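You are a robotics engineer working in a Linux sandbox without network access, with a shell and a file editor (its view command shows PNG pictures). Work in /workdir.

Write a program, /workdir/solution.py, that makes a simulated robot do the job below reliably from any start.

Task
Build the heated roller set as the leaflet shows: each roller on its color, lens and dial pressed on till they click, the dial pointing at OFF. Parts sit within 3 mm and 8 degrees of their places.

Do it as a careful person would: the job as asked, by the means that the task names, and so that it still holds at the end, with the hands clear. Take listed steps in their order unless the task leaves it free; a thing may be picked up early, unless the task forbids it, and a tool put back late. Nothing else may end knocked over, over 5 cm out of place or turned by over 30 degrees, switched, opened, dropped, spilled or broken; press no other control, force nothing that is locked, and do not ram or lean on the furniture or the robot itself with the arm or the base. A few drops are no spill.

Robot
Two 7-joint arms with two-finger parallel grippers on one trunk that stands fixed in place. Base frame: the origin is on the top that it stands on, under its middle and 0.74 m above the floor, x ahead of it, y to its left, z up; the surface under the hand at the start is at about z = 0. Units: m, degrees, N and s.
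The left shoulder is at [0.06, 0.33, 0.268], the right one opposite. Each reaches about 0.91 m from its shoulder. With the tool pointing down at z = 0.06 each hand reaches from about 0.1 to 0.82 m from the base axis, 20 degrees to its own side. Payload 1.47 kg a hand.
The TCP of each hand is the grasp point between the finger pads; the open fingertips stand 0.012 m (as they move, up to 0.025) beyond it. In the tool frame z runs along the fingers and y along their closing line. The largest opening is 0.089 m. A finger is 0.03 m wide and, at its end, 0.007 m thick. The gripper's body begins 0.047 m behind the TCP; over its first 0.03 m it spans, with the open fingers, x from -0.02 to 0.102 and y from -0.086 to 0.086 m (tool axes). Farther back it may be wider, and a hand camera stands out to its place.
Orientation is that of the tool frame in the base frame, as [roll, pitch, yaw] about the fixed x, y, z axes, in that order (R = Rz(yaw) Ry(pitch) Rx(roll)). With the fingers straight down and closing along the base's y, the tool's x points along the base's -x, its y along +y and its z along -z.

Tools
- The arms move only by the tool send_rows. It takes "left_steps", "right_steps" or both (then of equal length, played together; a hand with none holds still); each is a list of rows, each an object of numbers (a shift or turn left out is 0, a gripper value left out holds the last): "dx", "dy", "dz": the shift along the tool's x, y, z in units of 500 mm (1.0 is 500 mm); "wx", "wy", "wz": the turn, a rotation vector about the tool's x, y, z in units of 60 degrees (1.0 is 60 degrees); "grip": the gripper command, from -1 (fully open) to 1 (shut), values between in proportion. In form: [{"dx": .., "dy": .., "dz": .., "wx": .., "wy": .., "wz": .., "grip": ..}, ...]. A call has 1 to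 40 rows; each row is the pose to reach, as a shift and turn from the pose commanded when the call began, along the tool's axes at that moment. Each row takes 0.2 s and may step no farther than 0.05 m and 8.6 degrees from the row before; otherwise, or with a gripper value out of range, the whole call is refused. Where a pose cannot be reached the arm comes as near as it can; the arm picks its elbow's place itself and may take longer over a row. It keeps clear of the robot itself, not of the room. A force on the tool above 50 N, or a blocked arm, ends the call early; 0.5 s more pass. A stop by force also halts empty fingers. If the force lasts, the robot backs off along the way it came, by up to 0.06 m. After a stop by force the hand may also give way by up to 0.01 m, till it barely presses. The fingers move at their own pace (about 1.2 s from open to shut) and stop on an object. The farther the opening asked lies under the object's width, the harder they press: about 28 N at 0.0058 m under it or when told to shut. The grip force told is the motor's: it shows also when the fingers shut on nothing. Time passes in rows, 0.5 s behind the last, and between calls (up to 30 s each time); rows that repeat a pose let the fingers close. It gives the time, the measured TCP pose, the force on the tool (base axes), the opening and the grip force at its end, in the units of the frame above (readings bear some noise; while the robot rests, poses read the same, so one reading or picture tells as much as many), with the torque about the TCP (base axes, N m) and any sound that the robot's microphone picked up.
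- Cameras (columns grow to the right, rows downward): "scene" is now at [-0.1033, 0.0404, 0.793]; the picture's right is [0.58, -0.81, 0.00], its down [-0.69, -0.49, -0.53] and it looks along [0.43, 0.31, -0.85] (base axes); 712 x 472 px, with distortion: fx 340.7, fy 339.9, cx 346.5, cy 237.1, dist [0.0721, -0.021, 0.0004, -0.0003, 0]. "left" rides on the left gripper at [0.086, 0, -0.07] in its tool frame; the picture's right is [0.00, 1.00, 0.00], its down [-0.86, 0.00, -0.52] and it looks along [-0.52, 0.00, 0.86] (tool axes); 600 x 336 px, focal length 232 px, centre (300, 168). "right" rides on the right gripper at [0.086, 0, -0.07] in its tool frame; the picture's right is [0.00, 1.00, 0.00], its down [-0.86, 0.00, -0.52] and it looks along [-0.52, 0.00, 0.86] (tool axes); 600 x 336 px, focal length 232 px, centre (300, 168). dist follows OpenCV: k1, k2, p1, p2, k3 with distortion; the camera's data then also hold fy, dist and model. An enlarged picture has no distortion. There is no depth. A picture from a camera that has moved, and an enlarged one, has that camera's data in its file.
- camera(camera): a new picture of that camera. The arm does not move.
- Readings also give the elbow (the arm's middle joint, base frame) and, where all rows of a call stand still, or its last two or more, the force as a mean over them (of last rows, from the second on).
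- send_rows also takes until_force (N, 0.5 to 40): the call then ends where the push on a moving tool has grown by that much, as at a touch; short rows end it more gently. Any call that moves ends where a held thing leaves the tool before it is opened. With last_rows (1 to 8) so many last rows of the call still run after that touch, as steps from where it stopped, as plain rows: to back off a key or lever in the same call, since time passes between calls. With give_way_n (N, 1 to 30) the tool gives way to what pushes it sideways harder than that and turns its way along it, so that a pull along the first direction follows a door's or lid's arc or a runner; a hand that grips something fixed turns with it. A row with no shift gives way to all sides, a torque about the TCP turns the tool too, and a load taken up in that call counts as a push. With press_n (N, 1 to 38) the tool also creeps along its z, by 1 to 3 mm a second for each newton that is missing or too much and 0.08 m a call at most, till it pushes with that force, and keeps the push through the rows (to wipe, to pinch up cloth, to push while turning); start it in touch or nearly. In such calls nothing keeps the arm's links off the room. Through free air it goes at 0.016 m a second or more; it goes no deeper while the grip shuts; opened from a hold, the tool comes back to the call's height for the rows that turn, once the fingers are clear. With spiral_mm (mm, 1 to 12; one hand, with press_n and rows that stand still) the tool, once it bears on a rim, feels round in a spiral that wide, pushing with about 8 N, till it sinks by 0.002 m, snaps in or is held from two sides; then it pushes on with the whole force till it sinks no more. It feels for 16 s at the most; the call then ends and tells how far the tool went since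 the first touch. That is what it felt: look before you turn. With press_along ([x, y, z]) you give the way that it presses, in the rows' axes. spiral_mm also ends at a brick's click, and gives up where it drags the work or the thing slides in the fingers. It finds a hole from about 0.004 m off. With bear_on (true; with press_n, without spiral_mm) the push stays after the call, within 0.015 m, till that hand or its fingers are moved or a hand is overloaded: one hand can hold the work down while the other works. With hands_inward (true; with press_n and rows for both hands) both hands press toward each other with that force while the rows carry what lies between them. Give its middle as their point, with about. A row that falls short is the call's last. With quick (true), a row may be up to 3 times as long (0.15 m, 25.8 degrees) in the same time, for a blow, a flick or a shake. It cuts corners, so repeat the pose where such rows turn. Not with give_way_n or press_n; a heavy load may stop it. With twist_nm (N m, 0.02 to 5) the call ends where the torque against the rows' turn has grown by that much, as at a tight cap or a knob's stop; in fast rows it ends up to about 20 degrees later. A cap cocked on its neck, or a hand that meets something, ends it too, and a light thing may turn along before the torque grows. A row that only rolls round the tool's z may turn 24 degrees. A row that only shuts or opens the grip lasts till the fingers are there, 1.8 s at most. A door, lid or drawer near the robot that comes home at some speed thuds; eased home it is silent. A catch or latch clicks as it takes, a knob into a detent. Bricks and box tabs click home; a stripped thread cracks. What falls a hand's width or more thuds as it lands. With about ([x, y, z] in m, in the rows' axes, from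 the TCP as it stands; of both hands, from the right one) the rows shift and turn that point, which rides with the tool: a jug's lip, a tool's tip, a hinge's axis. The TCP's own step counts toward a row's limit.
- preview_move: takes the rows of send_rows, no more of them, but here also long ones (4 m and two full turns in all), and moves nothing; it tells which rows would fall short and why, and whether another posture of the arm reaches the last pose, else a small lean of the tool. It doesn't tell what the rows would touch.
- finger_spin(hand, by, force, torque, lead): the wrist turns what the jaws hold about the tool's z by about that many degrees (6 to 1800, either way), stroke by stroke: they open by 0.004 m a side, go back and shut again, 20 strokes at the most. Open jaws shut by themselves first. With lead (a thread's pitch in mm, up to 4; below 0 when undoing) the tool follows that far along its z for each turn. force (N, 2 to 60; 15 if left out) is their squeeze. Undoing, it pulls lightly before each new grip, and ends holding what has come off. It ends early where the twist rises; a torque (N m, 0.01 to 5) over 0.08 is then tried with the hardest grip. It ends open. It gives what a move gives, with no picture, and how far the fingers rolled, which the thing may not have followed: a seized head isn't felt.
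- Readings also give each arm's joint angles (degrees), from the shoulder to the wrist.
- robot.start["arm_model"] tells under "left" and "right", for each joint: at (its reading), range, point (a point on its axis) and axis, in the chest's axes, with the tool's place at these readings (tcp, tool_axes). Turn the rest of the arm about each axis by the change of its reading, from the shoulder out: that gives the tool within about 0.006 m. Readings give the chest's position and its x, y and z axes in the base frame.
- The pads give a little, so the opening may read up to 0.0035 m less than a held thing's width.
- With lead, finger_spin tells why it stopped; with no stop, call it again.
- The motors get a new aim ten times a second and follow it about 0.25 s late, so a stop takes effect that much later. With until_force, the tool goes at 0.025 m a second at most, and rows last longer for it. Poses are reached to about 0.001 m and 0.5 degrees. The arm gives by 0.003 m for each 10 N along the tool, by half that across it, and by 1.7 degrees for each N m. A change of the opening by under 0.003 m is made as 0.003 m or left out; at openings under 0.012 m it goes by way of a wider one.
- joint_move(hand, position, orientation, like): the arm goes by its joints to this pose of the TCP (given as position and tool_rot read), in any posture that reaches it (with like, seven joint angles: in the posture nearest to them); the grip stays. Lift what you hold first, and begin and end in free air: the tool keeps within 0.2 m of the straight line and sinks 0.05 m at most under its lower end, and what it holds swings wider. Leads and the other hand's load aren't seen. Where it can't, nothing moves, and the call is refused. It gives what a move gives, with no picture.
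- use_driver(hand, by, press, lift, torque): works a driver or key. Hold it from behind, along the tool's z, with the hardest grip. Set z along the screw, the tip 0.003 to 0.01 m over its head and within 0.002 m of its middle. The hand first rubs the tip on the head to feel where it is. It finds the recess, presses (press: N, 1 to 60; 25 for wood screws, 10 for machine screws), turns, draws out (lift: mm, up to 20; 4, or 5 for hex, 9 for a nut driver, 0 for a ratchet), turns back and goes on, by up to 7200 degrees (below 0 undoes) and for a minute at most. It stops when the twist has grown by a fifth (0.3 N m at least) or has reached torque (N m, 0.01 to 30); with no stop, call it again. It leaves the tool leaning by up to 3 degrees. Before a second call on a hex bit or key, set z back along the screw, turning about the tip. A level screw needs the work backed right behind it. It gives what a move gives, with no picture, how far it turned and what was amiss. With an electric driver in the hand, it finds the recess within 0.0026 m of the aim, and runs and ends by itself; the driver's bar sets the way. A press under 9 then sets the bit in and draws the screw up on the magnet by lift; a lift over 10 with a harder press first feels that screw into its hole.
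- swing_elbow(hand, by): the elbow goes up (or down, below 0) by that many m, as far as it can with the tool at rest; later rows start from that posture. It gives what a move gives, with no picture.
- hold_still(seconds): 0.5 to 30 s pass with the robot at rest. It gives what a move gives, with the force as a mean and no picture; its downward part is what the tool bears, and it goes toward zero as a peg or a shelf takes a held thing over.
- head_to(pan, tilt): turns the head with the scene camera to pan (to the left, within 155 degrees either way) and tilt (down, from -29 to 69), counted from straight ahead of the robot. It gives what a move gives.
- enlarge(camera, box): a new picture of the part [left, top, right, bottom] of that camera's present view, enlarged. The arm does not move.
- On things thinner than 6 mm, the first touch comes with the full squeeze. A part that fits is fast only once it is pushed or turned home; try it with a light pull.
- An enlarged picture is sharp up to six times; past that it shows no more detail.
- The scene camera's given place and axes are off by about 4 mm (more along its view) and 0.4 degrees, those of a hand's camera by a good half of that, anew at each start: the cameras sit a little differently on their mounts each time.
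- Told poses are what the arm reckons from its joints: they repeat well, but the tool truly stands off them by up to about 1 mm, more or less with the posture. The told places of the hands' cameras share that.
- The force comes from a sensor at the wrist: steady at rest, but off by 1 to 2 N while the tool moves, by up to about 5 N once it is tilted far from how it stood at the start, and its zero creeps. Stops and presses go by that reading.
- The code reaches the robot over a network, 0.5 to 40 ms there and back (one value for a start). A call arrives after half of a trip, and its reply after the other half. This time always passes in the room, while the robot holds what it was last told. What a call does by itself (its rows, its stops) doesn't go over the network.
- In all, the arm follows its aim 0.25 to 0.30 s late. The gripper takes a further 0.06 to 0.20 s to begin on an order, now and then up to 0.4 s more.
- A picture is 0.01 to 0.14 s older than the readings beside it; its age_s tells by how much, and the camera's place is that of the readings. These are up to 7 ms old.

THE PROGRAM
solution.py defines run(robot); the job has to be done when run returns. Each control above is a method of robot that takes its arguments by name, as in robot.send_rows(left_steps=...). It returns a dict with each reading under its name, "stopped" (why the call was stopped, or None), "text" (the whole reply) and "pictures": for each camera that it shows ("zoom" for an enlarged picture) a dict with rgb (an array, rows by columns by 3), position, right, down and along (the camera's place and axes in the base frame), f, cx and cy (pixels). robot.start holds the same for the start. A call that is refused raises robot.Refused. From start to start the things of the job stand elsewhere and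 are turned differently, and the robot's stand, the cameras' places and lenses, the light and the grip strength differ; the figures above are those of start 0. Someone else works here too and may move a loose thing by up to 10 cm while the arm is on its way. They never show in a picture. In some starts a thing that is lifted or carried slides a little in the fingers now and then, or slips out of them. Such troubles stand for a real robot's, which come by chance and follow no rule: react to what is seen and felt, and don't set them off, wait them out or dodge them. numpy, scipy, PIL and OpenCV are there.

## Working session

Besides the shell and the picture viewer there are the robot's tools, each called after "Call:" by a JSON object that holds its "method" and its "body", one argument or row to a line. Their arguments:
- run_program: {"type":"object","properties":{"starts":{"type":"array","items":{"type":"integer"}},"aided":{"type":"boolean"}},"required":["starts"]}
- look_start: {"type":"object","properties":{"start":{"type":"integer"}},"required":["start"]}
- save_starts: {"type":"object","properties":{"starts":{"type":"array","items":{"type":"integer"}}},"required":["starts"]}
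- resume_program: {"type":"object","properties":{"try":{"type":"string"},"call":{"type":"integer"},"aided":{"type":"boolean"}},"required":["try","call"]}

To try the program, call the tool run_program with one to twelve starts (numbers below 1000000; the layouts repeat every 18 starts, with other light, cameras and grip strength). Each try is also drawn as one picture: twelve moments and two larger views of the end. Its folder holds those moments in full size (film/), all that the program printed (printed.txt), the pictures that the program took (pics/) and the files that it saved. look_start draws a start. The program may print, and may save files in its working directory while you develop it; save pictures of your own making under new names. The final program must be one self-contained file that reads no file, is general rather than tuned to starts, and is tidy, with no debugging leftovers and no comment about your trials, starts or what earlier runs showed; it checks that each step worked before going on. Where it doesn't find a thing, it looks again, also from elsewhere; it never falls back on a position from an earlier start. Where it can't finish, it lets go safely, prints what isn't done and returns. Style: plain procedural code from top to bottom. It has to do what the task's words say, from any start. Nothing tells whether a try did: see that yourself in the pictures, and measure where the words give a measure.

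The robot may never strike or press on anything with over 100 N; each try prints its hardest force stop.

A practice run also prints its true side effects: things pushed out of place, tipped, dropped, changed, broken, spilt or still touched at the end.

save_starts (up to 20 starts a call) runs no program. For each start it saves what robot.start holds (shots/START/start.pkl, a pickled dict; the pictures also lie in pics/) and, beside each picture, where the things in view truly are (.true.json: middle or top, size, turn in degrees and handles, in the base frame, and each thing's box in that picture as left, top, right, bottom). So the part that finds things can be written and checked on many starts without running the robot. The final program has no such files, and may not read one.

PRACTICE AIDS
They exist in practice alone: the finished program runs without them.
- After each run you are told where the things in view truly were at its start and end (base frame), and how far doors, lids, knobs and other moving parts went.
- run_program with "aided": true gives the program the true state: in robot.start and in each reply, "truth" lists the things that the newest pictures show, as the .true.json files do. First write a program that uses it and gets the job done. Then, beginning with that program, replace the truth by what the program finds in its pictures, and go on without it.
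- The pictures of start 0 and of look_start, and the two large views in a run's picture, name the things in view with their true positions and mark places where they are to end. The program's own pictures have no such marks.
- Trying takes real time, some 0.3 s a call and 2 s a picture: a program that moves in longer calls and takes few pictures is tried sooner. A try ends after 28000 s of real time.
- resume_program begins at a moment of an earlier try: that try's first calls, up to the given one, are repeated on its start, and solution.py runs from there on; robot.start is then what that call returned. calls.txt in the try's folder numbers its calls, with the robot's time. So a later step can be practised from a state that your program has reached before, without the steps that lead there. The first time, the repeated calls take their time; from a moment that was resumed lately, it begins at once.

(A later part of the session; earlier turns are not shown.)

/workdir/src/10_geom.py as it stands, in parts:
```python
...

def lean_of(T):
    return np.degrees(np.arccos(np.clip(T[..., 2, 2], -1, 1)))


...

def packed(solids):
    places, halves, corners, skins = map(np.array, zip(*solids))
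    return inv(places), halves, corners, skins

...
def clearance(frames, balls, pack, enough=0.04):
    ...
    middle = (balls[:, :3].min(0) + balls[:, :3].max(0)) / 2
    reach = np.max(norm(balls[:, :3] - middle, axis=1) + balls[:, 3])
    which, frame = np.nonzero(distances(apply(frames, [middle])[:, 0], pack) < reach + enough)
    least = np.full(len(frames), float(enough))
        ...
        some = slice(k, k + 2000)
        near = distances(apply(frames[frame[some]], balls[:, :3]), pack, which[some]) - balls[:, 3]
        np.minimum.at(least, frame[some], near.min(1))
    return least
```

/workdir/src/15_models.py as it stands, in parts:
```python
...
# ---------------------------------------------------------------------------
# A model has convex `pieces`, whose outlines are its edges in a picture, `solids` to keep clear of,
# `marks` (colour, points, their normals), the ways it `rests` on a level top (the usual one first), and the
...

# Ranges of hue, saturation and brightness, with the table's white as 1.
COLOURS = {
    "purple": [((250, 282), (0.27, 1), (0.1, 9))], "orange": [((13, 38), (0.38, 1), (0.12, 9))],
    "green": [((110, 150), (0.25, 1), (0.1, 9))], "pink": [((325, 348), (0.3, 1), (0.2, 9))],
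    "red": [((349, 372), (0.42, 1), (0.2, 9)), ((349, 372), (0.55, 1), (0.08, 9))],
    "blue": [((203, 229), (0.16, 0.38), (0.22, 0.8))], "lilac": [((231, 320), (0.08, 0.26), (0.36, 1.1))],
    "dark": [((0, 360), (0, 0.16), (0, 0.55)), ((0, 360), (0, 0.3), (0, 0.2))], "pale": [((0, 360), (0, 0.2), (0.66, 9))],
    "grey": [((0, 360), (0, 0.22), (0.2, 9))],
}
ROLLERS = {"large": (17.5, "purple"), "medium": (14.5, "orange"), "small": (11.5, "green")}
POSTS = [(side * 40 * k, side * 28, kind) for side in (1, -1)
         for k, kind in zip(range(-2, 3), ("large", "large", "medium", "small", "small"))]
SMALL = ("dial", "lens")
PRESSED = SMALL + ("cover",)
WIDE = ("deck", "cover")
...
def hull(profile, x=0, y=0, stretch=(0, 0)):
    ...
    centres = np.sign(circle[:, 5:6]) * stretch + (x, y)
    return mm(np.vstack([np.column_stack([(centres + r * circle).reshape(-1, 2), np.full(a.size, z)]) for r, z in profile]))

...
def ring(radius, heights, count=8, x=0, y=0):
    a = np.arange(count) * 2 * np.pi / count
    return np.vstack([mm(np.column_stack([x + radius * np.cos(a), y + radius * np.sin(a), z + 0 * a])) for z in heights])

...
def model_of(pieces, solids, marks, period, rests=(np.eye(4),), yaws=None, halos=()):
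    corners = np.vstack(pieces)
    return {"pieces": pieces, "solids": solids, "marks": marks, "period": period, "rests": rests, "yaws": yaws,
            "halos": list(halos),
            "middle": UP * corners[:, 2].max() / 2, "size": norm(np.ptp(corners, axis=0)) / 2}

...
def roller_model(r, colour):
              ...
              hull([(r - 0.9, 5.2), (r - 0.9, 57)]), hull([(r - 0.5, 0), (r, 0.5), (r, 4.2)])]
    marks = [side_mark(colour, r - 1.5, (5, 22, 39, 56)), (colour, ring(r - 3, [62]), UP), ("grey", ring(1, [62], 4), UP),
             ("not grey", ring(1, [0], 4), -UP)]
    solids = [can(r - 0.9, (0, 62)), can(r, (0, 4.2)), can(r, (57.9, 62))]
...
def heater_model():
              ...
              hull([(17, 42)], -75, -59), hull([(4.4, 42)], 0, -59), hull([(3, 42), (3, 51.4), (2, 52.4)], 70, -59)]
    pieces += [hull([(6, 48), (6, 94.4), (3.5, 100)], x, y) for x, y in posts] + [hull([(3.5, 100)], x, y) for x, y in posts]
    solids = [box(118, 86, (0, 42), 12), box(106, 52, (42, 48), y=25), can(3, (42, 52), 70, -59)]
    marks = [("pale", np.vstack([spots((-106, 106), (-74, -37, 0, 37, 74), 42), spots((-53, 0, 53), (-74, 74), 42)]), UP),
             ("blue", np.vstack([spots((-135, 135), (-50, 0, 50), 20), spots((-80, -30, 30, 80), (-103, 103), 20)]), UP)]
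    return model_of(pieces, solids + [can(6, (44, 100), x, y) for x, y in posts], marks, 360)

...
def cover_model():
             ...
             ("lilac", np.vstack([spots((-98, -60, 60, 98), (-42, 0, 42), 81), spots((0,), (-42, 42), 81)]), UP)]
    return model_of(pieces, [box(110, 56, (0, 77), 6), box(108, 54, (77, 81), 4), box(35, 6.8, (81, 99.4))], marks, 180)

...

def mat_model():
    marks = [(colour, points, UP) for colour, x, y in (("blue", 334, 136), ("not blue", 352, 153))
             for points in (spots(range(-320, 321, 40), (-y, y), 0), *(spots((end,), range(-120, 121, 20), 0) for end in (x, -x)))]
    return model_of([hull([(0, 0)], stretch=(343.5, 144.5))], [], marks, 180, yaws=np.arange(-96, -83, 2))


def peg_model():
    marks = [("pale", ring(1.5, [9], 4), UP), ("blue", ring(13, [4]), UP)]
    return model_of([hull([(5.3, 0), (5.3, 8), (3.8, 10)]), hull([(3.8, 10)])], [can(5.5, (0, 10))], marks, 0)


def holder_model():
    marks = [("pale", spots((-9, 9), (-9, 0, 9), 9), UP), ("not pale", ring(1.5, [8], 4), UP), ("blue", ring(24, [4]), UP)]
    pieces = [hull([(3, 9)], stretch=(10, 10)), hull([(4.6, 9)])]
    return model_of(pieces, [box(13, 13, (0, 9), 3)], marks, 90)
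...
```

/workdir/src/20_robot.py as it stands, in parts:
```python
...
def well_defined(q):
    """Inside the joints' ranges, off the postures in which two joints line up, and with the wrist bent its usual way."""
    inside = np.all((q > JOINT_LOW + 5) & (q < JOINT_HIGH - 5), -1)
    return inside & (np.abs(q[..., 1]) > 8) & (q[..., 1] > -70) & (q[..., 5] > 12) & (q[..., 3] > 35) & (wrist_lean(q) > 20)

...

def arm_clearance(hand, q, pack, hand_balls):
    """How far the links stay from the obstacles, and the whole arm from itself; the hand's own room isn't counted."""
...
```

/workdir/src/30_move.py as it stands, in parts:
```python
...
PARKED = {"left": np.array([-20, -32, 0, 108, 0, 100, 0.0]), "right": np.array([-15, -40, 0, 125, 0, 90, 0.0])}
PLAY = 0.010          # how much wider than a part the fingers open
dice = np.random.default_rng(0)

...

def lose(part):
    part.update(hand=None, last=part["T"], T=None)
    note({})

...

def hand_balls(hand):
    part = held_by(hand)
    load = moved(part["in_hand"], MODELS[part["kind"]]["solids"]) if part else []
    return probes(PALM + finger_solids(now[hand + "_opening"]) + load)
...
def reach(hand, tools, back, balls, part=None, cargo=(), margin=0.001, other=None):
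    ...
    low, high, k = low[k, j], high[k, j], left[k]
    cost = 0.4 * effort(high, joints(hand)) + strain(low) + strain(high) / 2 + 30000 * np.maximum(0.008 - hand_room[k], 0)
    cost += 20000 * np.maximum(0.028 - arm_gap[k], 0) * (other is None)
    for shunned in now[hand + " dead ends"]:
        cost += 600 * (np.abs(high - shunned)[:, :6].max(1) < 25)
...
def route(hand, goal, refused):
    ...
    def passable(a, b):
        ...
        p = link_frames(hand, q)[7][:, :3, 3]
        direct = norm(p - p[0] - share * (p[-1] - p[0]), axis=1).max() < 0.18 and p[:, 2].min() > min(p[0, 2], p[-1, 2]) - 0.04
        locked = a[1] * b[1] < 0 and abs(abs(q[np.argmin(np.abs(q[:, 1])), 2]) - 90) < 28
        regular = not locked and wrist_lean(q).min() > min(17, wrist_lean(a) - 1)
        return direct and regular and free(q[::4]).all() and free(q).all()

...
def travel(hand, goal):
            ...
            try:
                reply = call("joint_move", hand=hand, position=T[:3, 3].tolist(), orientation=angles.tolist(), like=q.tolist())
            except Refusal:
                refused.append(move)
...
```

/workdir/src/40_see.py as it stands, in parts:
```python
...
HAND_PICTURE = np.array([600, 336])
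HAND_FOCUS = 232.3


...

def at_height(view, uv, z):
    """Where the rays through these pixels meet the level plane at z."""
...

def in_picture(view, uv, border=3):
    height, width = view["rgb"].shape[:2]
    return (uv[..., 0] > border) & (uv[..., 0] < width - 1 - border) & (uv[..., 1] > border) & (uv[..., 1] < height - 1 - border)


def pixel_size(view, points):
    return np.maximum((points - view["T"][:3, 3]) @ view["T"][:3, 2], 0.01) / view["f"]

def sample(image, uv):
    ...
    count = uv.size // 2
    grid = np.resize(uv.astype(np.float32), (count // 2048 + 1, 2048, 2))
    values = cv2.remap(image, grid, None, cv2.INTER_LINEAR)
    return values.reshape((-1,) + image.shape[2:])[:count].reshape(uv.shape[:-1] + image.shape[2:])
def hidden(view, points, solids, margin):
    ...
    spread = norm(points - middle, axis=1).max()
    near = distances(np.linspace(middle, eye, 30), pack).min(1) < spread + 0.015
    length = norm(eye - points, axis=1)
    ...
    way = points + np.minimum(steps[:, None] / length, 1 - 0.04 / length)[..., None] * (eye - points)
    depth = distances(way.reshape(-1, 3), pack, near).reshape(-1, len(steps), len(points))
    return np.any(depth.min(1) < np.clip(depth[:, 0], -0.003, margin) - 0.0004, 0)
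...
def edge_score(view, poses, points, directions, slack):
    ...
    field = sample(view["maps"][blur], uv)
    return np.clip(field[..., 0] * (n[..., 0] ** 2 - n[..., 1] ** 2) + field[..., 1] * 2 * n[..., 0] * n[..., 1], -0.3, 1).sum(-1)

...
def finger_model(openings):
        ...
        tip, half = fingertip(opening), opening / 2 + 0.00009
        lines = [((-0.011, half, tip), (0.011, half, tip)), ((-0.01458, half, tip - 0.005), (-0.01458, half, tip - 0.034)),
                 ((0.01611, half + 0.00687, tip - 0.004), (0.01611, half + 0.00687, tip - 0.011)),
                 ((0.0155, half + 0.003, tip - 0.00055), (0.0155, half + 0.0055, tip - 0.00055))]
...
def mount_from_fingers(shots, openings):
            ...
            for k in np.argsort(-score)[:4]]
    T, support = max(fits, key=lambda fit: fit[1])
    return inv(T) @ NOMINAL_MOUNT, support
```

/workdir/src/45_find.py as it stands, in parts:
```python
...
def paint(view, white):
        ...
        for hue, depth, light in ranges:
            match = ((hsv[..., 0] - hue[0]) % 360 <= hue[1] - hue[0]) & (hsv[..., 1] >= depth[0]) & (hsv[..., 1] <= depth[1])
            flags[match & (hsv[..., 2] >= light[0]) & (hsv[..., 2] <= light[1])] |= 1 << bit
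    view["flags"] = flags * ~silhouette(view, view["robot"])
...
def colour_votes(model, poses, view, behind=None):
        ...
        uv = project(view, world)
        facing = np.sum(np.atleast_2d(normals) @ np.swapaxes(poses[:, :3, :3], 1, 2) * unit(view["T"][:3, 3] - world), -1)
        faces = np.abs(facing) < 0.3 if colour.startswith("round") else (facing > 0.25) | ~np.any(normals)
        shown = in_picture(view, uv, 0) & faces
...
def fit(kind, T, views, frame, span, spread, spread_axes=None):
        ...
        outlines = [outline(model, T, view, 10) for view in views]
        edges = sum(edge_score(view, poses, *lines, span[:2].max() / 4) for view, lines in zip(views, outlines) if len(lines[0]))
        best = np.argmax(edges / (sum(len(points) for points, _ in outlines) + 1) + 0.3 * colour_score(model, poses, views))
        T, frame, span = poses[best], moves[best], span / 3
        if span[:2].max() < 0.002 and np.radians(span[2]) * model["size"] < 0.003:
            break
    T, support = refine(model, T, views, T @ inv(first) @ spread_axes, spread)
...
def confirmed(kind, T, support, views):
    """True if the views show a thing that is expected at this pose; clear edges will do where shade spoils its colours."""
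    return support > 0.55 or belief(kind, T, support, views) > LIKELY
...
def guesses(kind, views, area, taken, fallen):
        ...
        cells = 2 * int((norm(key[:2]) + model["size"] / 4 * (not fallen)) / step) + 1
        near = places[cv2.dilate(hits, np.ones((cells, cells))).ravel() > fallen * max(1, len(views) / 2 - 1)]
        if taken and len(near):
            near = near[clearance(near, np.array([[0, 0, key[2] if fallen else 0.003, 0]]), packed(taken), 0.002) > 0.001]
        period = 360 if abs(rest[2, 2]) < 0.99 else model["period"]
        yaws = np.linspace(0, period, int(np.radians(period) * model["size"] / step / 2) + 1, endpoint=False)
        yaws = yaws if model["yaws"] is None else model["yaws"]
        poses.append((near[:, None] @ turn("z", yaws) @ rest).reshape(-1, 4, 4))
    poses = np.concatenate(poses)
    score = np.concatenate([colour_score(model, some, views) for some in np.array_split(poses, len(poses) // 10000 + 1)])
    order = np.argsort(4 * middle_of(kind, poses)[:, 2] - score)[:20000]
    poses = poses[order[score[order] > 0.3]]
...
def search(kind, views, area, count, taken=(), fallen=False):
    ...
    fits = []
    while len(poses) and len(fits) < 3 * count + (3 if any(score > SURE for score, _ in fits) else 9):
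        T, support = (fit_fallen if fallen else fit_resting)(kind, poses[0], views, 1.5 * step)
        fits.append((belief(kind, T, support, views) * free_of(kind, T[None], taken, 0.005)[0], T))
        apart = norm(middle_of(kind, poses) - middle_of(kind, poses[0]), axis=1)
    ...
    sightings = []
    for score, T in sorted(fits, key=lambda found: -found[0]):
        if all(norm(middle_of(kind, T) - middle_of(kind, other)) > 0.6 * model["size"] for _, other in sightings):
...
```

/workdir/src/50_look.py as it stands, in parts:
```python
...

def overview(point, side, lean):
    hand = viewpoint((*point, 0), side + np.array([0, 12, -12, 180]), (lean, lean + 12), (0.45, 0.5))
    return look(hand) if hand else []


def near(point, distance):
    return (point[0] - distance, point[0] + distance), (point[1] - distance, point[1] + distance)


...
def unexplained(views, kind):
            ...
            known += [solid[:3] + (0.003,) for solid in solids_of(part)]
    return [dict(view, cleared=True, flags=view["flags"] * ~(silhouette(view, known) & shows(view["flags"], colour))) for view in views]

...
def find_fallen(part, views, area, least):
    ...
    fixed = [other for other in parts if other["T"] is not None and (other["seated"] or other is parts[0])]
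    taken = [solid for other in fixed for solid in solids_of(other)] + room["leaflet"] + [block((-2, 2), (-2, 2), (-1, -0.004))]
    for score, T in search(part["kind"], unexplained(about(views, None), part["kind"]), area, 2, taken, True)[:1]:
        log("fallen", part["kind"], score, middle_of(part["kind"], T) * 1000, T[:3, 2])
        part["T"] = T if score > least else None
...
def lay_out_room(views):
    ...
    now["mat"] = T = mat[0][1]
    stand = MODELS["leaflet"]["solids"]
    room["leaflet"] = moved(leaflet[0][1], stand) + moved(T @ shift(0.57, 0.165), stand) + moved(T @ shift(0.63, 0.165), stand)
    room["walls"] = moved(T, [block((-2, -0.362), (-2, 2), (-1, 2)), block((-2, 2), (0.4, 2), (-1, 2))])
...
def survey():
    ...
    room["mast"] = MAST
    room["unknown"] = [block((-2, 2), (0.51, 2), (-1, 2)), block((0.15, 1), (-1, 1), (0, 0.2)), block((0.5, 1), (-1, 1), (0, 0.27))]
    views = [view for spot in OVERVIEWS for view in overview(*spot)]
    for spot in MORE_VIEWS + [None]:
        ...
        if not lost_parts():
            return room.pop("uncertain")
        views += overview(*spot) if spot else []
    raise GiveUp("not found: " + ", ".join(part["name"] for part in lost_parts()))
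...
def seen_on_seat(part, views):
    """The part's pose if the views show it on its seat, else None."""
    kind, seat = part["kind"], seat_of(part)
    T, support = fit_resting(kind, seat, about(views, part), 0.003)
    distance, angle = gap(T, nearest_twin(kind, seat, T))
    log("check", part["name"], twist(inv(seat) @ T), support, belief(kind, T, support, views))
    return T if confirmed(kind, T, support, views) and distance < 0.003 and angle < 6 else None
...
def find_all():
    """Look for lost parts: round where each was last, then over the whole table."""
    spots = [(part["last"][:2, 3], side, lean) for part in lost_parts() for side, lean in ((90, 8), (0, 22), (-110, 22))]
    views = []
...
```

View /workdir/pics/a.png

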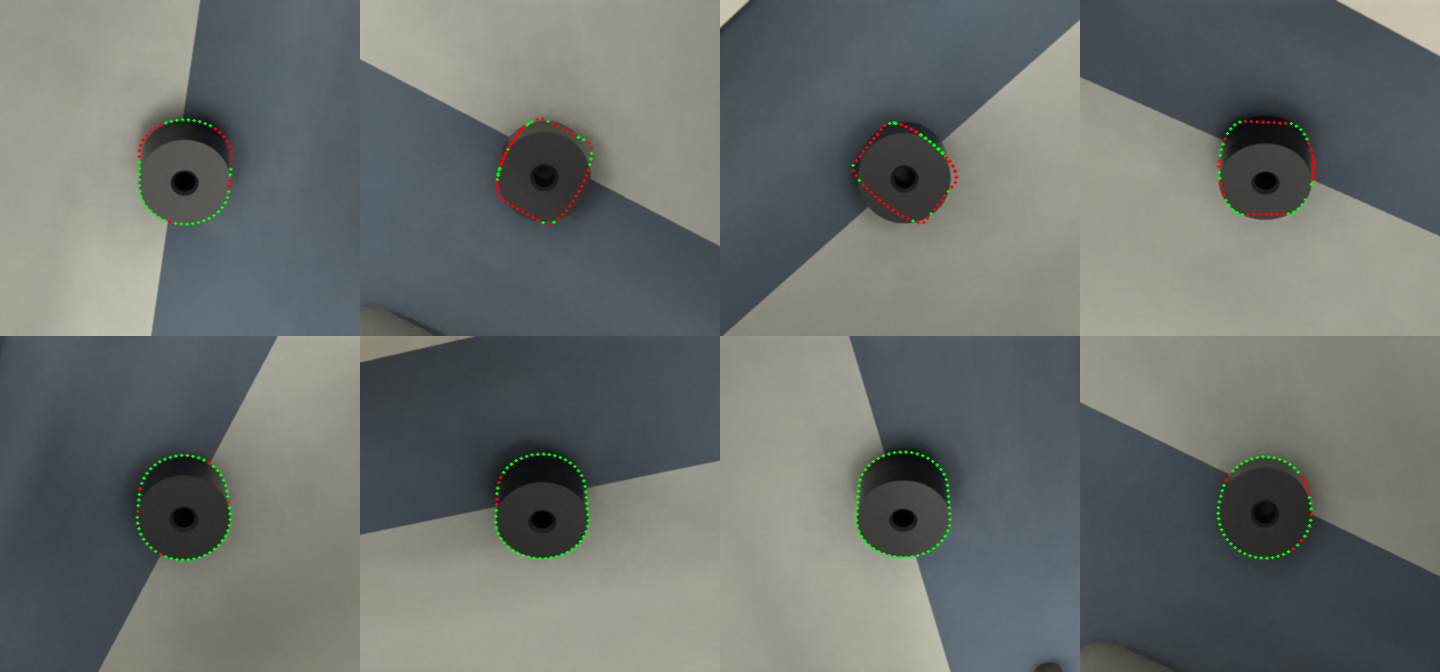

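```bash
cd /workdir && export OMP_NUM_THREADS=1 OPENBLAS_NUM_THREADS=1 && python - <<'EOF'
exec(open('dev/ed.py').read())
sub('45','any(score > SURE for score, _ in fits)','any(found[0] > SURE for found in fits)')
sub('45','free_of(kind, T[None], taken, 0.005)[0], T))','free_of(kind, T[None], taken, 0.005)[0], support, T))')
sub('45','for score, T in sorted(fits, key=lambda found: -found[0]):','for score, _, T in sorted(fits, key=lambda found: -found[0] * (1 + found[1] / 2)):')
EOF
grep -n -B4 -A32 "roller is no longer" runs/038_start61/log.txt | cut -c1-150; echo; grep -n -B6 -A8 "are not as they were" runs/038_start54/log.txt | cut -c1-150;  grep -n -B3 -A14 "cover is no longer" runs/038_start70/log.txt | cut -c1-150
```

```text
42-    [154] sight large roller [-0.49  0.66 -0.   -0.01  0.   -0.02] 0.6383 0.915
43-    [155] sight large roller [ 0.1   0.28  0.04 -0.01  0.01 -0.03] 0.7073 0.915
44-    [160] closed 0.0344 0.035 [0.1, 0.1, 0.5]
45-    [162] STOP stopped in row 4 (left hand): the held thing left the tool
46:the large roller is no longer between the fingers
47-    [168] found large 0.1581 [360.05   1.44  -0.01   0.    -0.     0.  ]
48-    [171] found large 0.1609 [346.63  24.2    0.01  -0.    -0.     0.02]
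49-    [171] fallen large 0.9274 [350.85  16.45  16.31] [ 0.84 -0.54 -0.06]
50-    [179] joint_move off [ 64.62 -12.46 -15.96 119.58  -3.12  64.29  -3.  ] [ 60.5 -12.4 -12.1 119.8  -2.3  64.1  -3.7]
51-    [193] fallen large 0.9404 [352.34  17.56  16.33] [ 0.81 -0.59 -0.01]
52-    [193] sight medium roller [-0.28  0.97 -0.68  0.03 -0.05 -0.43] 0.6512 0.9662
53-    [193] sight small roller [ 0.03  0.11 -0.99  0.    0.04  1.06] 0.7156 0.9668
54-    [193] sight small roller [-2.41  0.38 -1.13  0.12  0.17  0.33] 0.7053 0.9555
55-    [231] fallen large 0.9443 [350.7   18.37  14.8 ] [ 0.79 -0.61 -0.1 ]
56-    [231] sight medium roller [-0.06  0.44  0.37  0.13 -0.11 -0.87] 0.7496 0.9417
57-    [231] sight small roller [-0.43  0.57  0.75  0.05 -0.09  0.33] 0.7065 0.9652
58-    [231] sight small roller [-0.2   0.61  0.73  0.04 -0.01 -0.91] 0.739 0.9516
59-    [231] plan large roller left 0 103 [ 17.  16.  40. 114. -13.  54. -57.] [  0.     0.    61.34 180.     0.     0.  ]
60-    [257] sight large roller [-0.48 -0.    0.02 -0.01  0.    0.21] 0.6064 0.9141
61-    [259] sight large roller [ 0.01 -0.    0.08 -0.03  0.02 -0.02] 0.6911 0.915
62-    [262] closed 0.0344 0.035 [-0.4, 0.2, 0.6]
63-    [268] held large roller [-0.02  0.15 -0.17 -0.   -0.24  0.  ] 0.7163
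64-    [268] heater [-0.12 -0.4  -0.13 -0.02  0.04 -0.04] 0.8323
65-    [270] held large roller [0.24 0.07 0.16 0.03 0.03 0.02] 0.7726
66-    [270] heater [-0.49  0.2  -0.18 -0.07  0.05  0.06] 0.8872
67-    [279] STOP stopped in row 8 (left hand): touch
68-    [280] lowered -0.0001 [-0.3, 0.3, 0.4] [-0.02, 0.0, 0.01]
69-    [280] in -0.0001
70-    [284] heater [ 0.12  0.29 -0.04  0.02  0.   -0.08] 0.8151
71-    [284] check large roller [-0.22  0.58 -0.02  0.01  0.01 -0.  ] 0.5319 0.9098
72-    [301] fallen large 0.7256 [350.05  18.65  17.57] [ 0.82 -0.53 -0.22]
73-    [301] sight medium roller [ 0.04  0.01  0.06  0.03  0.2  -0.6 ] 0.7535 0.9346
74-    [301] sight small roller [0.12 0.05 0.06 0.01 0.03 0.51] 0.7556 0.9641
75-    [301] sight small roller [ 0.18 -0.11  0.1  -0.06 -0.01  0.41] 0.7997 0.9576
76-    [301] plan large roller left 400 628 [ -34.   32.   93.  134.  -57.   63. -123.] [-16.63  -0.    24.62   0.    70.     0.  ]
77-    [327] sight large roller [-1.24 -0.25  5.42 -1.34 -0.01 -0.3 ] 0.4394 0.8496
78-    [329] sight large roller [-0.84  1.55  3.4   3.19  0.01  0.71] 0.4557 0.8701

15-    [96] check deck [-0.22  0.09  0.04  0.3   0.12  0.03] 0.9051 0.9366
16-    [96] plan large roller left 0 145 [103.  11. -66. 125.  12.  51.  75.] [  0.     0.    61.34 180.     0.     0.  ]
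17-    [102] sight large roller [0.06 0.27 0.01 0.01 0.01 0.05] 0.6105 0.9115
18-    [104] sight large roller [-3.28 -2.86  0.01 -0.   -0.    0.01] 0.0579 0.0221
19-    [104] found large 0.9115 [419.3   89.74  -0.01   0.01  -0.02  -0.07]
20-    [104] unfit 0.0543 0.0079
21:things round the large roller are not as they were
22-    [106] plan large roller left 0 211 [125.  20. -95. 131.  25.  53.  15.] [  0.     0.    61.34 180.     0.     0.  ]
23-    [111] sight large roller [ 0.04  0.3   0.02 -0.    0.   -0.14] 0.6477 0.8919
24-    [112] sight large roller [-0.06 -0.15  0.02  0.01 -0.01  0.29] 0.6273 0.8919
25-    [116] closed 0.0349 0.035 [-0.1, -0.3, 0.2]
26-    [128] held large roller [-1.08  0.11 -0.76 -0.05 -0.15  0.  ] 0.7394
27-    [128] heater [0.07 0.08 0.07 0.02 0.01 0.11] 0.8442
28-    [130] held large roller [ 0.47 -0.1   0.05 -0.14 -0.13  0.  ] 0.826
29-    [130] heater [-0.1  -0.51 -0.25  0.02 -0.01 -0.19] 0.8998
--
98-    [314] heater [-0.28 -0.07 -0.   -0.03 -0.02  0.08] 0.8716
99-    [314] check medium roller [ 0.39  0.09  0.01 -0.01 -0.01  0.16] 0.6867 0.915
100-    [314] plan small roller left 0 174 [-50.  13.  82. 127. -17.  52.  27.] [  0.     0.    61.94 180.     0.     0.  ]
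101-    [320] sight small roller [ 0.13 -0.08  0.02  0.01 -0.01  0.04] 0.72 0.915
102-    [320] moved pin tub [208.93 245.56  -0.01]
103-    [320] found tub 0.059 [197.32 237.57   0.    -0.     0.     0.  ]
104:things round the small roller are not as they were
105-    [326] found tub 0.6655 [209.56 245.38  -0.01  -0.     0.    -0.04]
106-    [326] plan small roller left 0 186 [-50.  13.  82. 127. -16.  52. 117.] [  0.     0.    61.94 180.     0.     0.  ]
107-    [332] sight small roller [-0.44  0.04  0.02  0.   -0.01 -0.07] 0.6486 0.915
108-    [334] sight small roller [ 0.05 -0.01 -0.05  0.02 -0.02 -0.06] 0.6526 0.9177
109-    [338] closed 0.0221 0.023 [0.0, 0.1, 0.3]
110-    [344] held small roller [ 0.13 -0.04 -0.69  0.03 -1.04 -0.  ] 0.6857
111-    [344] heater [-0.18  0.42  0.12  0.01  0.02 -0.07] 0.9112
112-    [347] held small roller [0.88 0.03 0.64 0.13 0.17 0.  ] 0.787
255-    [860] sight cover [ 0.55  0.46 -0.41  0.05 -0.02  0.64] 0.5137 0.9312
256-    [865] closed 0.014 0.0136 [-0.6, -0.1, 1.0]
257-    [866] STOP stopped in row 5 (left hand): the held thing left the tool
258:the cover is no longer between the fingers
259-    [873] found cover 0.754 [419.12 534.26  -0.01  -0.01  -0.01  93.28]
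260-    [873] plan cover left 0 130 [ 39. -21. -64. 131. -22.  61.  81.] [ -0.    -0.   107.96   0.   180.     0.  ]
261-    [878] sight cover [-0.6   1.3  -0.05  0.   -0.04 -1.84] 0.7451 0.7599
262-    [880] sight cover [ 0.41  0.13 -0.39  0.05 -0.    0.41] 0.5274 0.9312
263-    [884] closed 0.014 0.0136 [-0.2, 0.4, 0.5]
264-    [891] held cover [-1.59 -0.85  0.43 -0.41  1.25 -0.05] 0.6573
265-    [891] heater [ 0.93  0.29 -0.07 -0.02 -0.02 -0.19] 0.7857
266-    [894] held cover [ 0.55  0.03 -1.37 -0.06 -1.16  0.17] 0.7153
267-    [894] heater [ 0.06 -0.06 -0.12 -0.   -0.07 -0.13] 0.7704
268-    [898] STOP stopped in row 8 (left hand): touch
269-    [899] lowered 0.0093 [0.2, 0.1, -2.2] [0.01, 0.06, -0.02]
270-    [917] press 10 {'spiral_mm': 5} 0.1493 False [5.2, -3.9, 6.6] [0.08, -0.06, -0.04]
271-    [918] STOP stopped in row 4 (left hand): touch
272-    [920] in -0.0005
```

```bash
cd /workdir && cat > dev/final.py <<'EOF'
import glob,re,ast,sys
text=''.join(open(f).read() for f in sorted(glob.glob('/workdir/src/*.py')))
text=''.join(l for l in text.splitlines(True) if not re.match(r'\s*(log\(|dump\(\))',l)).rstrip('\n')+'\n'
open(sys.argv[1],'w').write(text)
tree=ast.parse(text)
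names=[n.id for n in ast.walk(tree) if isinstance(n,ast.Name) and isinstance(n.ctx,ast.Load)]
import builtins
defined={n.name for n in tree.body if isinstance(n,(ast.FunctionDef,ast.ClassDef))}|{t.id for n in tree.body if isinstance(n,ast.Assign) for t in n.targets if isinstance(t,ast.Name)}|{a.asname or a.name for n in tree.body if isinstance(n,(ast.Import,ast.ImportFrom)) for a in n.names}
print('unused',defined-set(names))
for f in tree.body:
    if isinstance(f,ast.FunctionDef):
        stored={n.id for n in ast.walk(f) if isinstance(n,ast.Name) and isinstance(n.ctx,ast.Store)}|{a.arg for n in ast.walk(f) if isinstance(n,ast.arguments) for a in n.args+([n.kwarg] if n.kwarg else [])}|{n.name for n in ast.walk(f) if isinstance(n,(ast.FunctionDef,ast.ExceptHandler)) and n is not f and n.name}
        loaded={n.id for n in ast.walk(f) if isinstance(n,ast.Name) and isinstance(n.ctx,ast.Load)}
        if stored-loaded-{'_'}: print(f.name,'unused locals',stored-loaded-{'_'})
        if loaded-stored-defined-set(dir(builtins)): print(f.name,'undefined',loaded-stored-defined-set(dir(builtins)))
        if stored&defined: print(f.name,'shadows',stored&defined)
L=text.split('\n'); print(len(L),'lines; over 120:',sum(len(l)>120 for l in L),'over 130:',sum(len(l)>130 for l in L))
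EOF
python dev/final.py /tmp/final.py; awk 'length>120 && !/^ *log\(/ {print FILENAME":"FNR":"length}' src/*.py | tr '\n' ' '
```

```text
unused {'run', 'HAND_FOCUS', 'at_height'}
clearance shadows {'near', 'reach'}
arm_clearance shadows {'hand_balls', 'around'}
sample shadows {'grid'}
hidden shadows {'near'}
grid undefined {'axes'}
mount_from_fingers shadows {'fit'}
guesses shadows {'near'}
seen_on_seat shadows {'seat'}
find_all shadows {'spots'}
plan_pick unused locals {'hand', 'family'}
2032 lines; over 120: 44 over 130: 6
src/15_models.py:14:122 src/15_models.py:35:124 src/15_models.py:52:121 src/15_models.py:92:122 src/15_models.py:102:125 src/15_models.py:104:122 src/15_models.py:105:121 src/15_models.py:162:131 src/15_models.py:172:123 src/20_robot.py:103:121 src/20_robot.py:105:124 src/20_robot.py:122:127 src/20_robot.py:124:122 src/30_move.py:106:122 src/30_move.py:146:127 src/30_move.py:185:127 src/40_see.py:36:129 src/40_see.py:102:130 src/40_see.py:166:123 src/45_find.py:28:125 src/45_find.py:48:122 src/45_find.py:93:129 src/45_find.py:94:124 src/45_find.py:138:123 src/45_find.py:179:122 src/45_find.py:185:121 src/50_look.py:98:136 src/50_look.py:135:128 src/50_look.py:150:127 src/50_look.py:153:122 src/50_look.py:160:132 src/50_look.py:260:121 src/50_look.py:265:127 src/50_look.py:271:134 src/60_plan.py:11:126 src/60_plan.py:36:131 src/60_plan.py:51:121 src/60_plan.py:120:122 src/60_plan.py:141:127 src/70_handle.py:66:121 src/70_handle.py:79:125 src/70_handle.py:130:126 src/70_handle.py:167:125 src/70_handle.py:306:138 
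```

```bash
cd /workdir && export OMP_NUM_THREADS=1 OPENBLAS_NUM_THREADS=1 && cp -r src /tmp/src_before && python - <<'EOF'
exec(open('dev/ed.py').read())
# ---- geometry
sub('10','''    reach = np.max(norm(balls[:, :3] - middle, axis=1) + balls[:, 3])
    which, frame = np.nonzero(distances(apply(frames, [middle])[:, 0], pack) < reach + enough)''','''    extent = np.max(norm(balls[:, :3] - middle, axis=1) + balls[:, 3])
    which, frame = np.nonzero(distances(apply(frames, [middle])[:, 0], pack) < extent + enough)''')
sub('10','''        near = distances(apply(frames[frame[some]], balls[:, :3]), pack, which[some]) - balls[:, 3]
        np.minimum.at(least, frame[some], near.min(1))''','''        gaps = distances(apply(frames[frame[some]], balls[:, :3]), pack, which[some]) - balls[:, 3]
        np.minimum.at(least, frame[some], gaps.min(1))''')
sub('10','''def lean_of(T):
''','''def lean_of(T):
    """The angle between the pose's z axis and the upright."""
''')
sub('10','''def packed(solids):
''','''def packed(solids):
    """The solids as arrays, ready for `distances`."""
''')
# ---- models
swap('15','# A model has convex','# Ranges of hue','''# A model has convex `pieces`, whose outlines are its edges in a picture, `solids` to keep clear of, `marks` and
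# `halos` (colour, points, their normals), the ways it `rests` on a level top (the usual one first), the `period` of
# its symmetry (0 if it is round) and, if it is part of the station, the `yaws` at which it can stand.

''')
swap('15','COLOURS = {','ROLLERS = ','''COLOURS = {
    "purple": [((250, 282), (0.27, 1), (0.1, 9))],
    "orange": [((13, 38), (0.38, 1), (0.12, 9))],
    "green": [((110, 150), (0.25, 1), (0.1, 9))],
    "pink": [((325, 348), (0.3, 1), (0.2, 9))],
    "red": [((349, 372), (0.42, 1), (0.2, 9)), ((349, 372), (0.55, 1), (0.08, 9))],
    "blue": [((203, 229), (0.16, 0.38), (0.22, 0.8))],
    "lilac": [((231, 320), (0.08, 0.26), (0.36, 1.1))],
    "dark": [((0, 360), (0, 0.16), (0, 0.55)), ((0, 360), (0, 0.3), (0, 0.2))],
    "pale": [((0, 360), (0, 0.2), (0.66, 9))],
    "grey": [((0, 360), (0, 0.22), (0.2, 9))],
}
''')
sub('15','''"small": (11.5, "green")}''','''"small": (11.5, "green")}    # radius, colour''')
sub('15','''    return mm(np.vstack([np.column_stack([(centres + r * circle).reshape(-1, 2), np.full(a.size, z)]) for r, z in profile]))''','''    layers = [np.column_stack([(centres + r * circle).reshape(-1, 2), np.full(a.size, z)]) for r, z in profile]
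    return mm(np.vstack(layers))''')
sub('15','''    return np.vstack([mm(np.column_stack([x + radius * np.cos(a), y + radius * np.sin(a), z + 0 * a])) for z in heights])''','''    return mm([(x + radius * cos, y + radius * sin, z) for z in heights for cos, sin in zip(np.cos(a), np.sin(a))])''')
sub('15','''    return {"pieces": pieces, "solids": solids, "marks": marks, "period": period, "rests": rests, "yaws": yaws,
            "halos": list(halos),
            "middle": UP * corners[:, 2].max() / 2, "size": norm(np.ptp(corners, axis=0)) / 2}''','''    return {"pieces": pieces, "solids": solids, "marks": marks, "halos": list(halos), "period": period, "rests": rests,
            "yaws": yaws, "middle": UP * corners[:, 2].max() / 2, "size": norm(np.ptp(corners, axis=0)) / 2}''')
sub('15','''(colour, ring(r - 3, [62]), UP), ("grey", ring(1, [62], 4), UP),
             ("not grey"''','''(colour, ring(r - 3, [62]), UP),
             ("grey", ring(1, [62], 4), UP), ("not grey"''')
sub('15','''    pieces += [hull([(6, 48), (6, 94.4), (3.5, 100)], x, y) for x, y in posts] + [hull([(3.5, 100)], x, y) for x, y in posts]''','''    pieces += [hull([(6, 48), (6, 94.4), (3.5, 100)], x, y) for x, y in posts]
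    pieces += [hull([(3.5, 100)], x, y) for x, y in posts]''')
swap('15','''    marks = [("pale", np.vstack([spots((-106''','''    return model_of(pieces, solids + [can(6''','''    top = np.vstack([spots((-106, 106), (-74, -37, 0, 37, 74), 42), spots((-53, 0, 53), (-74, 74), 42)])
    beside = np.vstack([spots((-135, 135), (-50, 0, 50), 20), spots((-80, -30, 30, 80), (-103, 103), 20)])
    marks = [("pale", top, UP), ("blue", beside, UP)]
''')
swap('15','def mat_model','def holder_model','''def mat_model():
    marks = []
    for colour, x, y in (("blue", 334, 136), ("not blue", 352, 153)):
        marks.append((colour, spots(range(-320, 321, 40), (-y, y), 0), UP))
        marks += [(colour, spots((end,), range(-120, 121, 20), 0), UP) for end in (x, -x)]
    return model_of([hull([(0, 0)], stretch=(343.5, 144.5))], [], marks, 180, yaws=np.arange(-96, -83, 2))


def peg_model():
    marks = [("pale", ring(1.5, [9], 4), UP), ("blue", ring(13, [4]), UP)]
    return model_of([hull([(5.3, 0), (5.3, 8), (3.8, 10)]), hull([(3.8, 10)])], [can(5.5, (0, 10))], marks, 0)


''')
sub('15','''("not pale", ring(1.5, [8], 4), UP), ("blue", ring(24, [4]), UP)]''','''("not pale", ring(1.5, [8], 4), UP),
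             ("blue", ring(24, [4]), UP)]''')
sub('15','''    return model_of(pieces, [box(110, 56, (0, 77), 6), box(108, 54, (77, 81), 4), box(35, 6.8, (81, 99.4))], marks, 180)''','''    solids = [box(110, 56, (0, 77), 6), box(108, 54, (77, 81), 4), box(35, 6.8, (81, 99.4))]
    return model_of(pieces, solids, marks, 180)''')
# ---- robot
sub('20','''    return inside & (np.abs(q[..., 1]) > 8) & (q[..., 1] > -70) & (q[..., 5] > 12) & (q[..., 3] > 35) & (wrist_lean(q) > 20)''','''    shoulder, elbow, wrist = q[..., 1], q[..., 3], q[..., 5]
    return inside & (np.abs(shoulder) > 8) & (shoulder > -70) & (elbow > 35) & (wrist > 12) & (wrist_lean(q) > 20)''')
sub('20','''"""Inside the joints' ranges, off the postures in which two joints line up, and with the wrist bent its usual way."""''','''"""Inside the joints' ranges, off the postures in which two joints line up, the wrist bent its usual way."""''')
swap('20','def arm_clearance',None,'''def arm_clearance(hand, q, pack, tool_balls):
    """How far the links stay from the obstacles, and the whole arm from itself; the hand's own room isn't counted."""
    frames = link_frames(hand, q)
    base = packed(moved(pose(SHOULDER[hand]), PEDESTAL))
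    outside = [clearance(frames[link], LINK_BALLS[hand, link], pack) for link in LEFT_LINKS]
    within = []
    for link, balls in ((5, LINK_BALLS[hand, 5]), (6, LINK_BALLS[hand, 6]), (7, tool_balls)):
        within.append(clearance(frames[link], balls, base))
        for k in (2, 3, 4, 5) if link == 7 else (2,):
            within.append(clearance(inv(frames[k]) @ frames[link], balls, LINK_PACKS[hand, k]) + 0.01 * (k == 5))
    return np.minimum(np.min(outside, 0) - 0.005, np.min(within, 0) + 0.008)


''')
# ---- moving
sub('30','''    cost = 0.4 * effort(high, joints(hand)) + strain(low) + strain(high) / 2 + 30000 * np.maximum(0.008 - hand_room[k], 0)
''','''    cost = 0.4 * effort(high, joints(hand)) + strain(low) + strain(high) / 2
    cost += 30000 * np.maximum(0.008 - hand_room[k], 0)
''')
sub('30','''        direct = norm(p - p[0] - share * (p[-1] - p[0]), axis=1).max() < 0.18 and p[:, 2].min() > min(p[0, 2], p[-1, 2]) - 0.04
''','''        swing, sag = norm(p - p[0] - share * (p[-1] - p[0]), axis=1).max(), min(p[0, 2], p[-1, 2]) - p[:, 2].min()
''')
sub('30','return direct and regular','return swing < 0.18 and sag < 0.04 and regular')
sub('30','''position=T[:3, 3].tolist(), orientation=angles.tolist(), like=q.tolist())''','''position=T[:3, 3].tolist(), orientation=angles.tolist(),
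                             like=q.tolist())''')
sub('30','''def lose(part):
''','''def lose(part):
    """Note that the part's place is no longer known."""
''')
sub('30','''def hand_balls(hand):
''','''def hand_balls(hand):
    """Balls that fill the hand as it is, with what it holds."""
''')
sub('30','''PLAY = 0.010          # how much wider than a part the fingers open
dice = np.random.default_rng(0)''','''PLAY = 0.010          # how much wider than a part the fingers open
dice = np.random.default_rng(0)     # scatters the postures from which routes are made''')
# ---- pictures
sub('40','''HAND_FOCUS = 232.3
''','')
swap('40','def at_height','def pixel_size','''def in_picture(view, uv, border=3):
    height, width = view["rgb"].shape[:2]
    u, v = uv[..., 0], uv[..., 1]
    return (u > border) & (u < width - 1 - border) & (v > border) & (v < height - 1 - border)


''')
sub('40','''    grid = np.resize(uv.astype(np.float32), (count // 2048 + 1, 2048, 2))
    values = cv2.remap(image, grid,''','''    pixels = np.resize(uv.astype(np.float32), (count // 2048 + 1, 2048, 2))
    values = cv2.remap(image, pixels,''')
sub('40','    near = distances(np.linspace','    close = distances(np.linspace')
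sub('40','pack, near).reshape','pack, close).reshape')
sub('40','''    return np.clip(field[..., 0] * (n[..., 0] ** 2 - n[..., 1] ** 2) + field[..., 1] * 2 * n[..., 0] * n[..., 1], -0.3, 1).sum(-1)''','''    match = field[..., 0] * (n[..., 0] ** 2 - n[..., 1] ** 2) + field[..., 1] * 2 * n[..., 0] * n[..., 1]
    return np.clip(match, -0.3, 1).sum(-1)''')
sub('40','''((0.011, half, tip)''','''((0.011, half, tip)''') if False else None
sub('40','''(0.011, half, tip)), ((-0.01458,''','''(0.011, half, tip)),
                 ((-0.01458,''')
sub('40','max(fits, key=lambda fit: fit[1])','max(fits, key=lambda found: found[1])')
# ---- finding
sub('45','''            match = ((hsv[..., 0] - hue[0]) % 360 <= hue[1] - hue[0]) & (hsv[..., 1] >= depth[0]) & (hsv[..., 1] <= depth[1])
''','''            match = (hsv[..., 0] - hue[0]) % 360 <= hue[1] - hue[0]
            match &= (hsv[..., 1] >= depth[0]) & (hsv[..., 1] <= depth[1])
''')
sub('45','''        facing = np.sum(np.atleast_2d(normals) @ np.swapaxes(poses[:, :3, :3], 1, 2) * unit(view["T"][:3, 3] - world), -1)
''','''        outward = np.atleast_2d(normals) @ np.swapaxes(poses[:, :3, :3], 1, 2)
        facing = np.sum(outward * unit(view["T"][:3, 3] - world), -1)
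''')
sub('45','''        edges = sum(edge_score(view, poses, *lines, span[:2].max() / 4) for view, lines in zip(views, outlines) if len(lines[0]))
        best = np.argmax(edges / (sum(len(points) for points, _ in outlines) + 1) + 0.3 * colour_score(model, poses, views))
''','''        edges = sum(edge_score(view, poses, *lines, span[:2].max() / 4)
                    for view, lines in zip(views, outlines) if len(lines[0]))
        count = sum(len(points) for points, _ in outlines)
        best = np.argmax(edges / (count + 1) + 0.3 * colour_score(model, poses, views))
''')
sub('45','''"""True if the views show a thing that is expected at this pose; clear edges will do where shade spoils its colours."""''','''"""True if the views show a thing that is expected at this pose; in deep shade, clear edges will do."""''')
sub('45','''        near = places[cv2.dilate(hits, np.ones((cells, cells))).ravel() > fallen * max(1, len(views) / 2 - 1)]
        if taken and len(near):
            near = near[clearance(near, np.array([[0, 0, key[2] if fallen else 0.003, 0]]), packed(taken), 0.002) > 0.001]
''','''        likely = places[cv2.dilate(hits, np.ones((cells, cells))).ravel() > fallen * max(1, len(views) / 2 - 1)]
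        if taken and len(likely):
            core = np.array([[0, 0, key[2] if fallen else 0.003, 0]])
            likely = likely[clearance(likely, core, packed(taken), 0.002) > 0.001]
''')
sub('45','(near[:, None] @ turn','(likely[:, None] @ turn')
sub('45','''    score = np.concatenate([colour_score(model, some, views) for some in np.array_split(poses, len(poses) // 10000 + 1)])
''','''    batches = np.array_split(poses, len(poses) // 10000 + 1)
    score = np.concatenate([colour_score(model, some, views) for some in batches])
''')
# ---- looking
sub('50','''    return [dict(view, cleared=True, flags=view["flags"] * ~(silhouette(view, known) & shows(view["flags"], colour))) for view in views]''','''    patches = [silhouette(view, known) & shows(view["flags"], colour) for view in views]
    return [dict(view, cleared=True, flags=view["flags"] * ~patch) for view, patch in zip(views, patches)]''')
sub('50','''    taken = [solid for other in fixed for solid in solids_of(other)] + room["leaflet"] + [block((-2, 2), (-2, 2), (-1, -0.004))]
''','''    taken = [solid for other in fixed for solid in solids_of(other)]
    taken += room["leaflet"] + [block((-2, 2), (-2, 2), (-1, -0.004))]
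''')
swap('50','    room["leaflet"] = moved(leaflet','    return True','''    stands = (leaflet[0][1], T @ shift(0.57, 0.165), T @ shift(0.63, 0.165))
    room["leaflet"] = [solid for stand in stands for solid in moved(stand, MODELS["leaflet"]["solids"])]
    room["walls"] = moved(T, [block((-2, -0.362), (-2, 2), (-1, 2)), block((-2, 2), (0.4, 2), (-1, 2))])
    room["other set"] = moved(T, [
        can(62, (0, 24), 427, 59), can(27, (0, 27), 415, -76), can(14, (0, 25), 495, -96),
        block((0.5, 0.9), (-0.06, 0.14), (0, 0.11)), block((0.66, 0.9), (-0.11, 0), (0, 0.06))])
''')
sub('50','''    stand = MODELS["leaflet"]["solids"]
''','')
sub('50','''block((0.15, 1), (-1, 1), (0, 0.2)), block((0.5, 1)''','''block((0.15, 1), (-1, 1), (0, 0.2)),
                       block((0.5, 1)''')
sub('50','''            return room.pop("uncertain")
''','''            del room["uncertain"]
            return
''')
sub('50','''    kind, seat = part["kind"], seat_of(part)
    T, support = fit_resting(kind, seat, about(views, part), 0.003)
    distance, angle = gap(T, nearest_twin(kind, seat, T))
    log("check", part["name"], twist(inv(seat) @ T),''','''    kind, place = part["kind"], seat_of(part)
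    T, support = fit_resting(kind, place, about(views, part), 0.003)
    distance, angle = gap(T, nearest_twin(kind, place, T))
    log("check", part["name"], twist(inv(place) @ T),''')
swap('50','    spots = [(part["last"]','    room.pop("uncertain", None)','''    angles, views = ((90, 8), (0, 22), (-110, 22)), []
    for spot in [(part["last"][:2, 3], *angle) for part in lost_parts() for angle in angles] + OVERVIEWS + MORE_VIEWS:
        if not lost_parts():
            break
        room["uncertain"] = [drum(0.1 + MODELS[part["kind"]]["size"], (0, 0.1), *part["last"][:2, 3])
                             for part in lost_parts()]
        views, area = views[-3:] + overview(*spot), near(spot[0], 0.3)
        keep_track(views[-1:])
        search_seats(views)
        find_missing(views, area)
        for part in lost_parts():
            sought = len(views) > 1 and part["T"] is None and part is not parts[0]
            if sought and find_fallen(part, views, area, LIKELY):
                inspect(part)
''')
sub('50','''def overview(point, side, lean):
''','''def overview(point, side, lean):
    """The view from high over this point of the table, if a camera gets there."""
''')
sub('50','''def near(point, distance):
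''','''def near(point, distance):
    """The area (x range, y range) round a point."""
''')
# ---- grips
sub('60','''(15.9, 35), **{kind''','''(15.9, 35),     # radius and height (millimetres)
          **{kind''')
sub('60','''    contact, floor, width, spins = {"dial": (11, 2.5, 28, ROUND), "lens": (13.5, 8.8, 14, (0,)), "tub": (31.5, 19, 33, (0,))}[kind]
''','''    contact, floor, width = {"dial": (11, 2.5, 28), "lens": (13.5, 8.8, 14), "tub": (31.5, 19, 33)}[kind]
    spins = ROUND if kind == "dial" else (0,)
''')
sub('60','''    return across + [grips((0, 0, height - 3), height - covered, 2 * radius, (0,), pitch, base=foot) for pitch in SLANTS]''','''    along = [grips((0, 0, height - 3), height - covered, 2 * radius, (0,), pitch, base=foot) for pitch in SLANTS]
    return across + along''')
sub('60','''"T": T[k], "G": family["G"][k], "width": family["width"],
                                "q": q[k], "back"''','''"T": T[k], "G": family["G"][k], "q": q[k],
                                "width": family["width"], "back"''')
sub('60','''    return found and {"price": np.array([f[0] for f in found]), "G": np.array([f[1] for f in found]), "width": family["width"]}''','''    if found:
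        prices, tools = map(np.array, zip(*found))
        return {"price": prices, "G": tools, "width": family["width"]}''')
sub('60','''while the other one holds the part with the grip G."""''','''while the other one holds the part with the grip G, or None."""''')
sub('60','''def receiving_price(part):
''','''def receiving_price(part):
    """Prices the grips for passing the part to the other hand."""
''')
# ---- handling
sub('70','''            T, support = fit(kind, part["T"], views, pads, (reach_m / 2, reach_m / 2, 6), (0.002, 0.002, 0.002, 1, 1, 4))
''','''            span, spread = (reach_m / 2, reach_m / 2, 6), (0.002, 0.002, 0.002, 1, 1, 4)
            T, support = fit(kind, part["T"], views, pads, span, spread)
''')
sub('70','''        if distance > 0.015 or angle > 15 or clearance(way, open_hand(plan["width"]), packed(things([part]))).min() < 0.0005:
''','''        free = clearance(way, open_hand(plan["width"]), packed(things([part]))).min()
        if distance > 0.015 or angle > 15 or free < 0.0005:
''')
sub('70','''        return norm(middle_of(other["kind"], other["T"]) - middle_of(part["kind"], part["T"])) - MODELS[other["kind"]]["size"]
''','''        between = middle_of(other["kind"], other["T"]) - middle_of(part["kind"], part["T"])
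        return norm(between) - MODELS[other["kind"]]["size"]
''')
sub('70','''    x, y, heading, lean, spin = grid((0.3, 0.38), (-0.06, 0.08), SIDE[taker] * np.array([65, 90, 115]), (45, 70), ROUND[::3])
''','''    headings = SIDE[taker] * np.array([65, 90, 115])
    x, y, heading, lean, spin = grid((0.3, 0.38), (-0.06, 0.08), headings, (45, 70), ROUND[::3])
''')
sub('70','''    reply = call("send_rows", **{hand + "_steps": [{"dz": 0.0}] * 8}, press_n=force, press_along=(-tool(hand)[2, :3]).tolist(), **options)
''','''    down = (-tool(hand)[2, :3]).tolist()
    reply = call("send_rows", **{hand + "_steps": [{"dz": 0.0}] * 8}, press_n=force, press_along=down, **options)
''')
sub('70','''def present_grip(part):
''','''def present_grip(part):
    """The grip with which the part is held, as a family of one."""
''')
sub('70','ATTEMPTS = 15','ATTEMPTS = 15         # at each part')
sub('90','''def list_parts():
    """The heater, then the parts in the leaflet's order, each with its seat in the heater's frame."""''','''def list_parts():
    """The heater, then the parts in the leaflet's order. Each has its `seat` in the heater's frame, its pose `T`
    (None while it is not known) and the `hand` that holds it. It is `due` once it has been brought to its seat,
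    `fast` once it has been pressed home, and `askew` if it then does not look right. `misses` counts the troubles
    since it was last taken, and `moves` how often it was set down."""''')
EOF
python dev/final.py /tmp/final.py; awk 'length>120 && !/^ *log\(/ {print FILENAME":"FNR":"length}' src/*.py | tr '\n' ' '; sh mk.sh
cat > dev/t60.py <<'EOF'
import glob,numpy as np,pickle
def build(d):
    g={}; exec(''.join(open(f).read() for f in sorted(glob.glob(d+'/*.py'))),g); g['log']=lambda *a:None; g['twist']=lambda T:0; return g
A,B=build('/tmp/src_before'),build('src')
def same(a,b):
    if isinstance(a,dict): return a.keys()==b.keys() and all(same(a[k],b[k]) for k in a)
    if isinstance(a,(list,tuple)): return len(a)==len(b) and all(same(x,y) for x,y in zip(a,b))
    if a is None or isinstance(a,str): return a==b
    return np.shape(a)==np.shape(b) and np.allclose(a,b,equal_nan=True)
print('models',same(A['MODELS'],B['MODELS']),list(A['COLOURS'].items())==list(B['COLOURS'].items()))
print('grips',all(same(A[f](k),B[f](k)) for f in ('seating_grips','passing_grips','lifting_grips') for k in A['ENTRY']))
SH=pickle.load(open('runs/038_start70/shots.pkl','rb'))
out=[]
for g in (A,B):
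    r=[]
    for k,i in ((20,3),(83,12),(120,12),(140,13)):
        s=SH[k]; g['now'].clear(); g['now'].update(s['now']); g['room'].clear(); g['room'].update(s['room']); g['parts'][:]=[dict(p) for p in s['parts']]
        p=g['parts'][i]
        if p['T'] is None or p['hand']: continue
        pl=g['plan_pick']([p],p); r.append([pl['price'],pl['q'],g['route'](pl['hand'],pl['q'],[])])
    out.append(r)
print('plans',len(out[0]),same(*out))
EOF
python dev/t60.py; python dev/t41.py 038_start54 038_start70; python dev/t59.py | grep fallen
```

```text
unused {'run'}
grid undefined {'axes'}
plan_pick unused locals {'hand', 'family'}
2074 lines; over 120: 0 over 130: 0
models True True
grips True
038_start54 4 True ['lens 10', 'cover 6'] 20 0 32
038_start70 4 True ['lens 10'] 21 0 30
    fallen dial 0.9198549544230967 [202.263 204.641   8.735] [ 0.002 -0.004 -1.   ]
    fallen dial 0.9411223602899931 [202.243 204.707   8.33 ] [ 0.005  0.014 -1.   ]Traceback (most recent call last):
  File "/workdir/dev/t60.py", line 20, in <module>
    pl=g['plan_pick']([p],p); r.append([pl['price'],pl['q'],g['route'](pl['hand'],pl['q'],[])])
                                                            ~~~~~~~~~~^^^^^^^^^^^^^^^^^^^^^^^
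  File "<string>", line 613, in route
Trouble: the left arm has no room where it was to go
```

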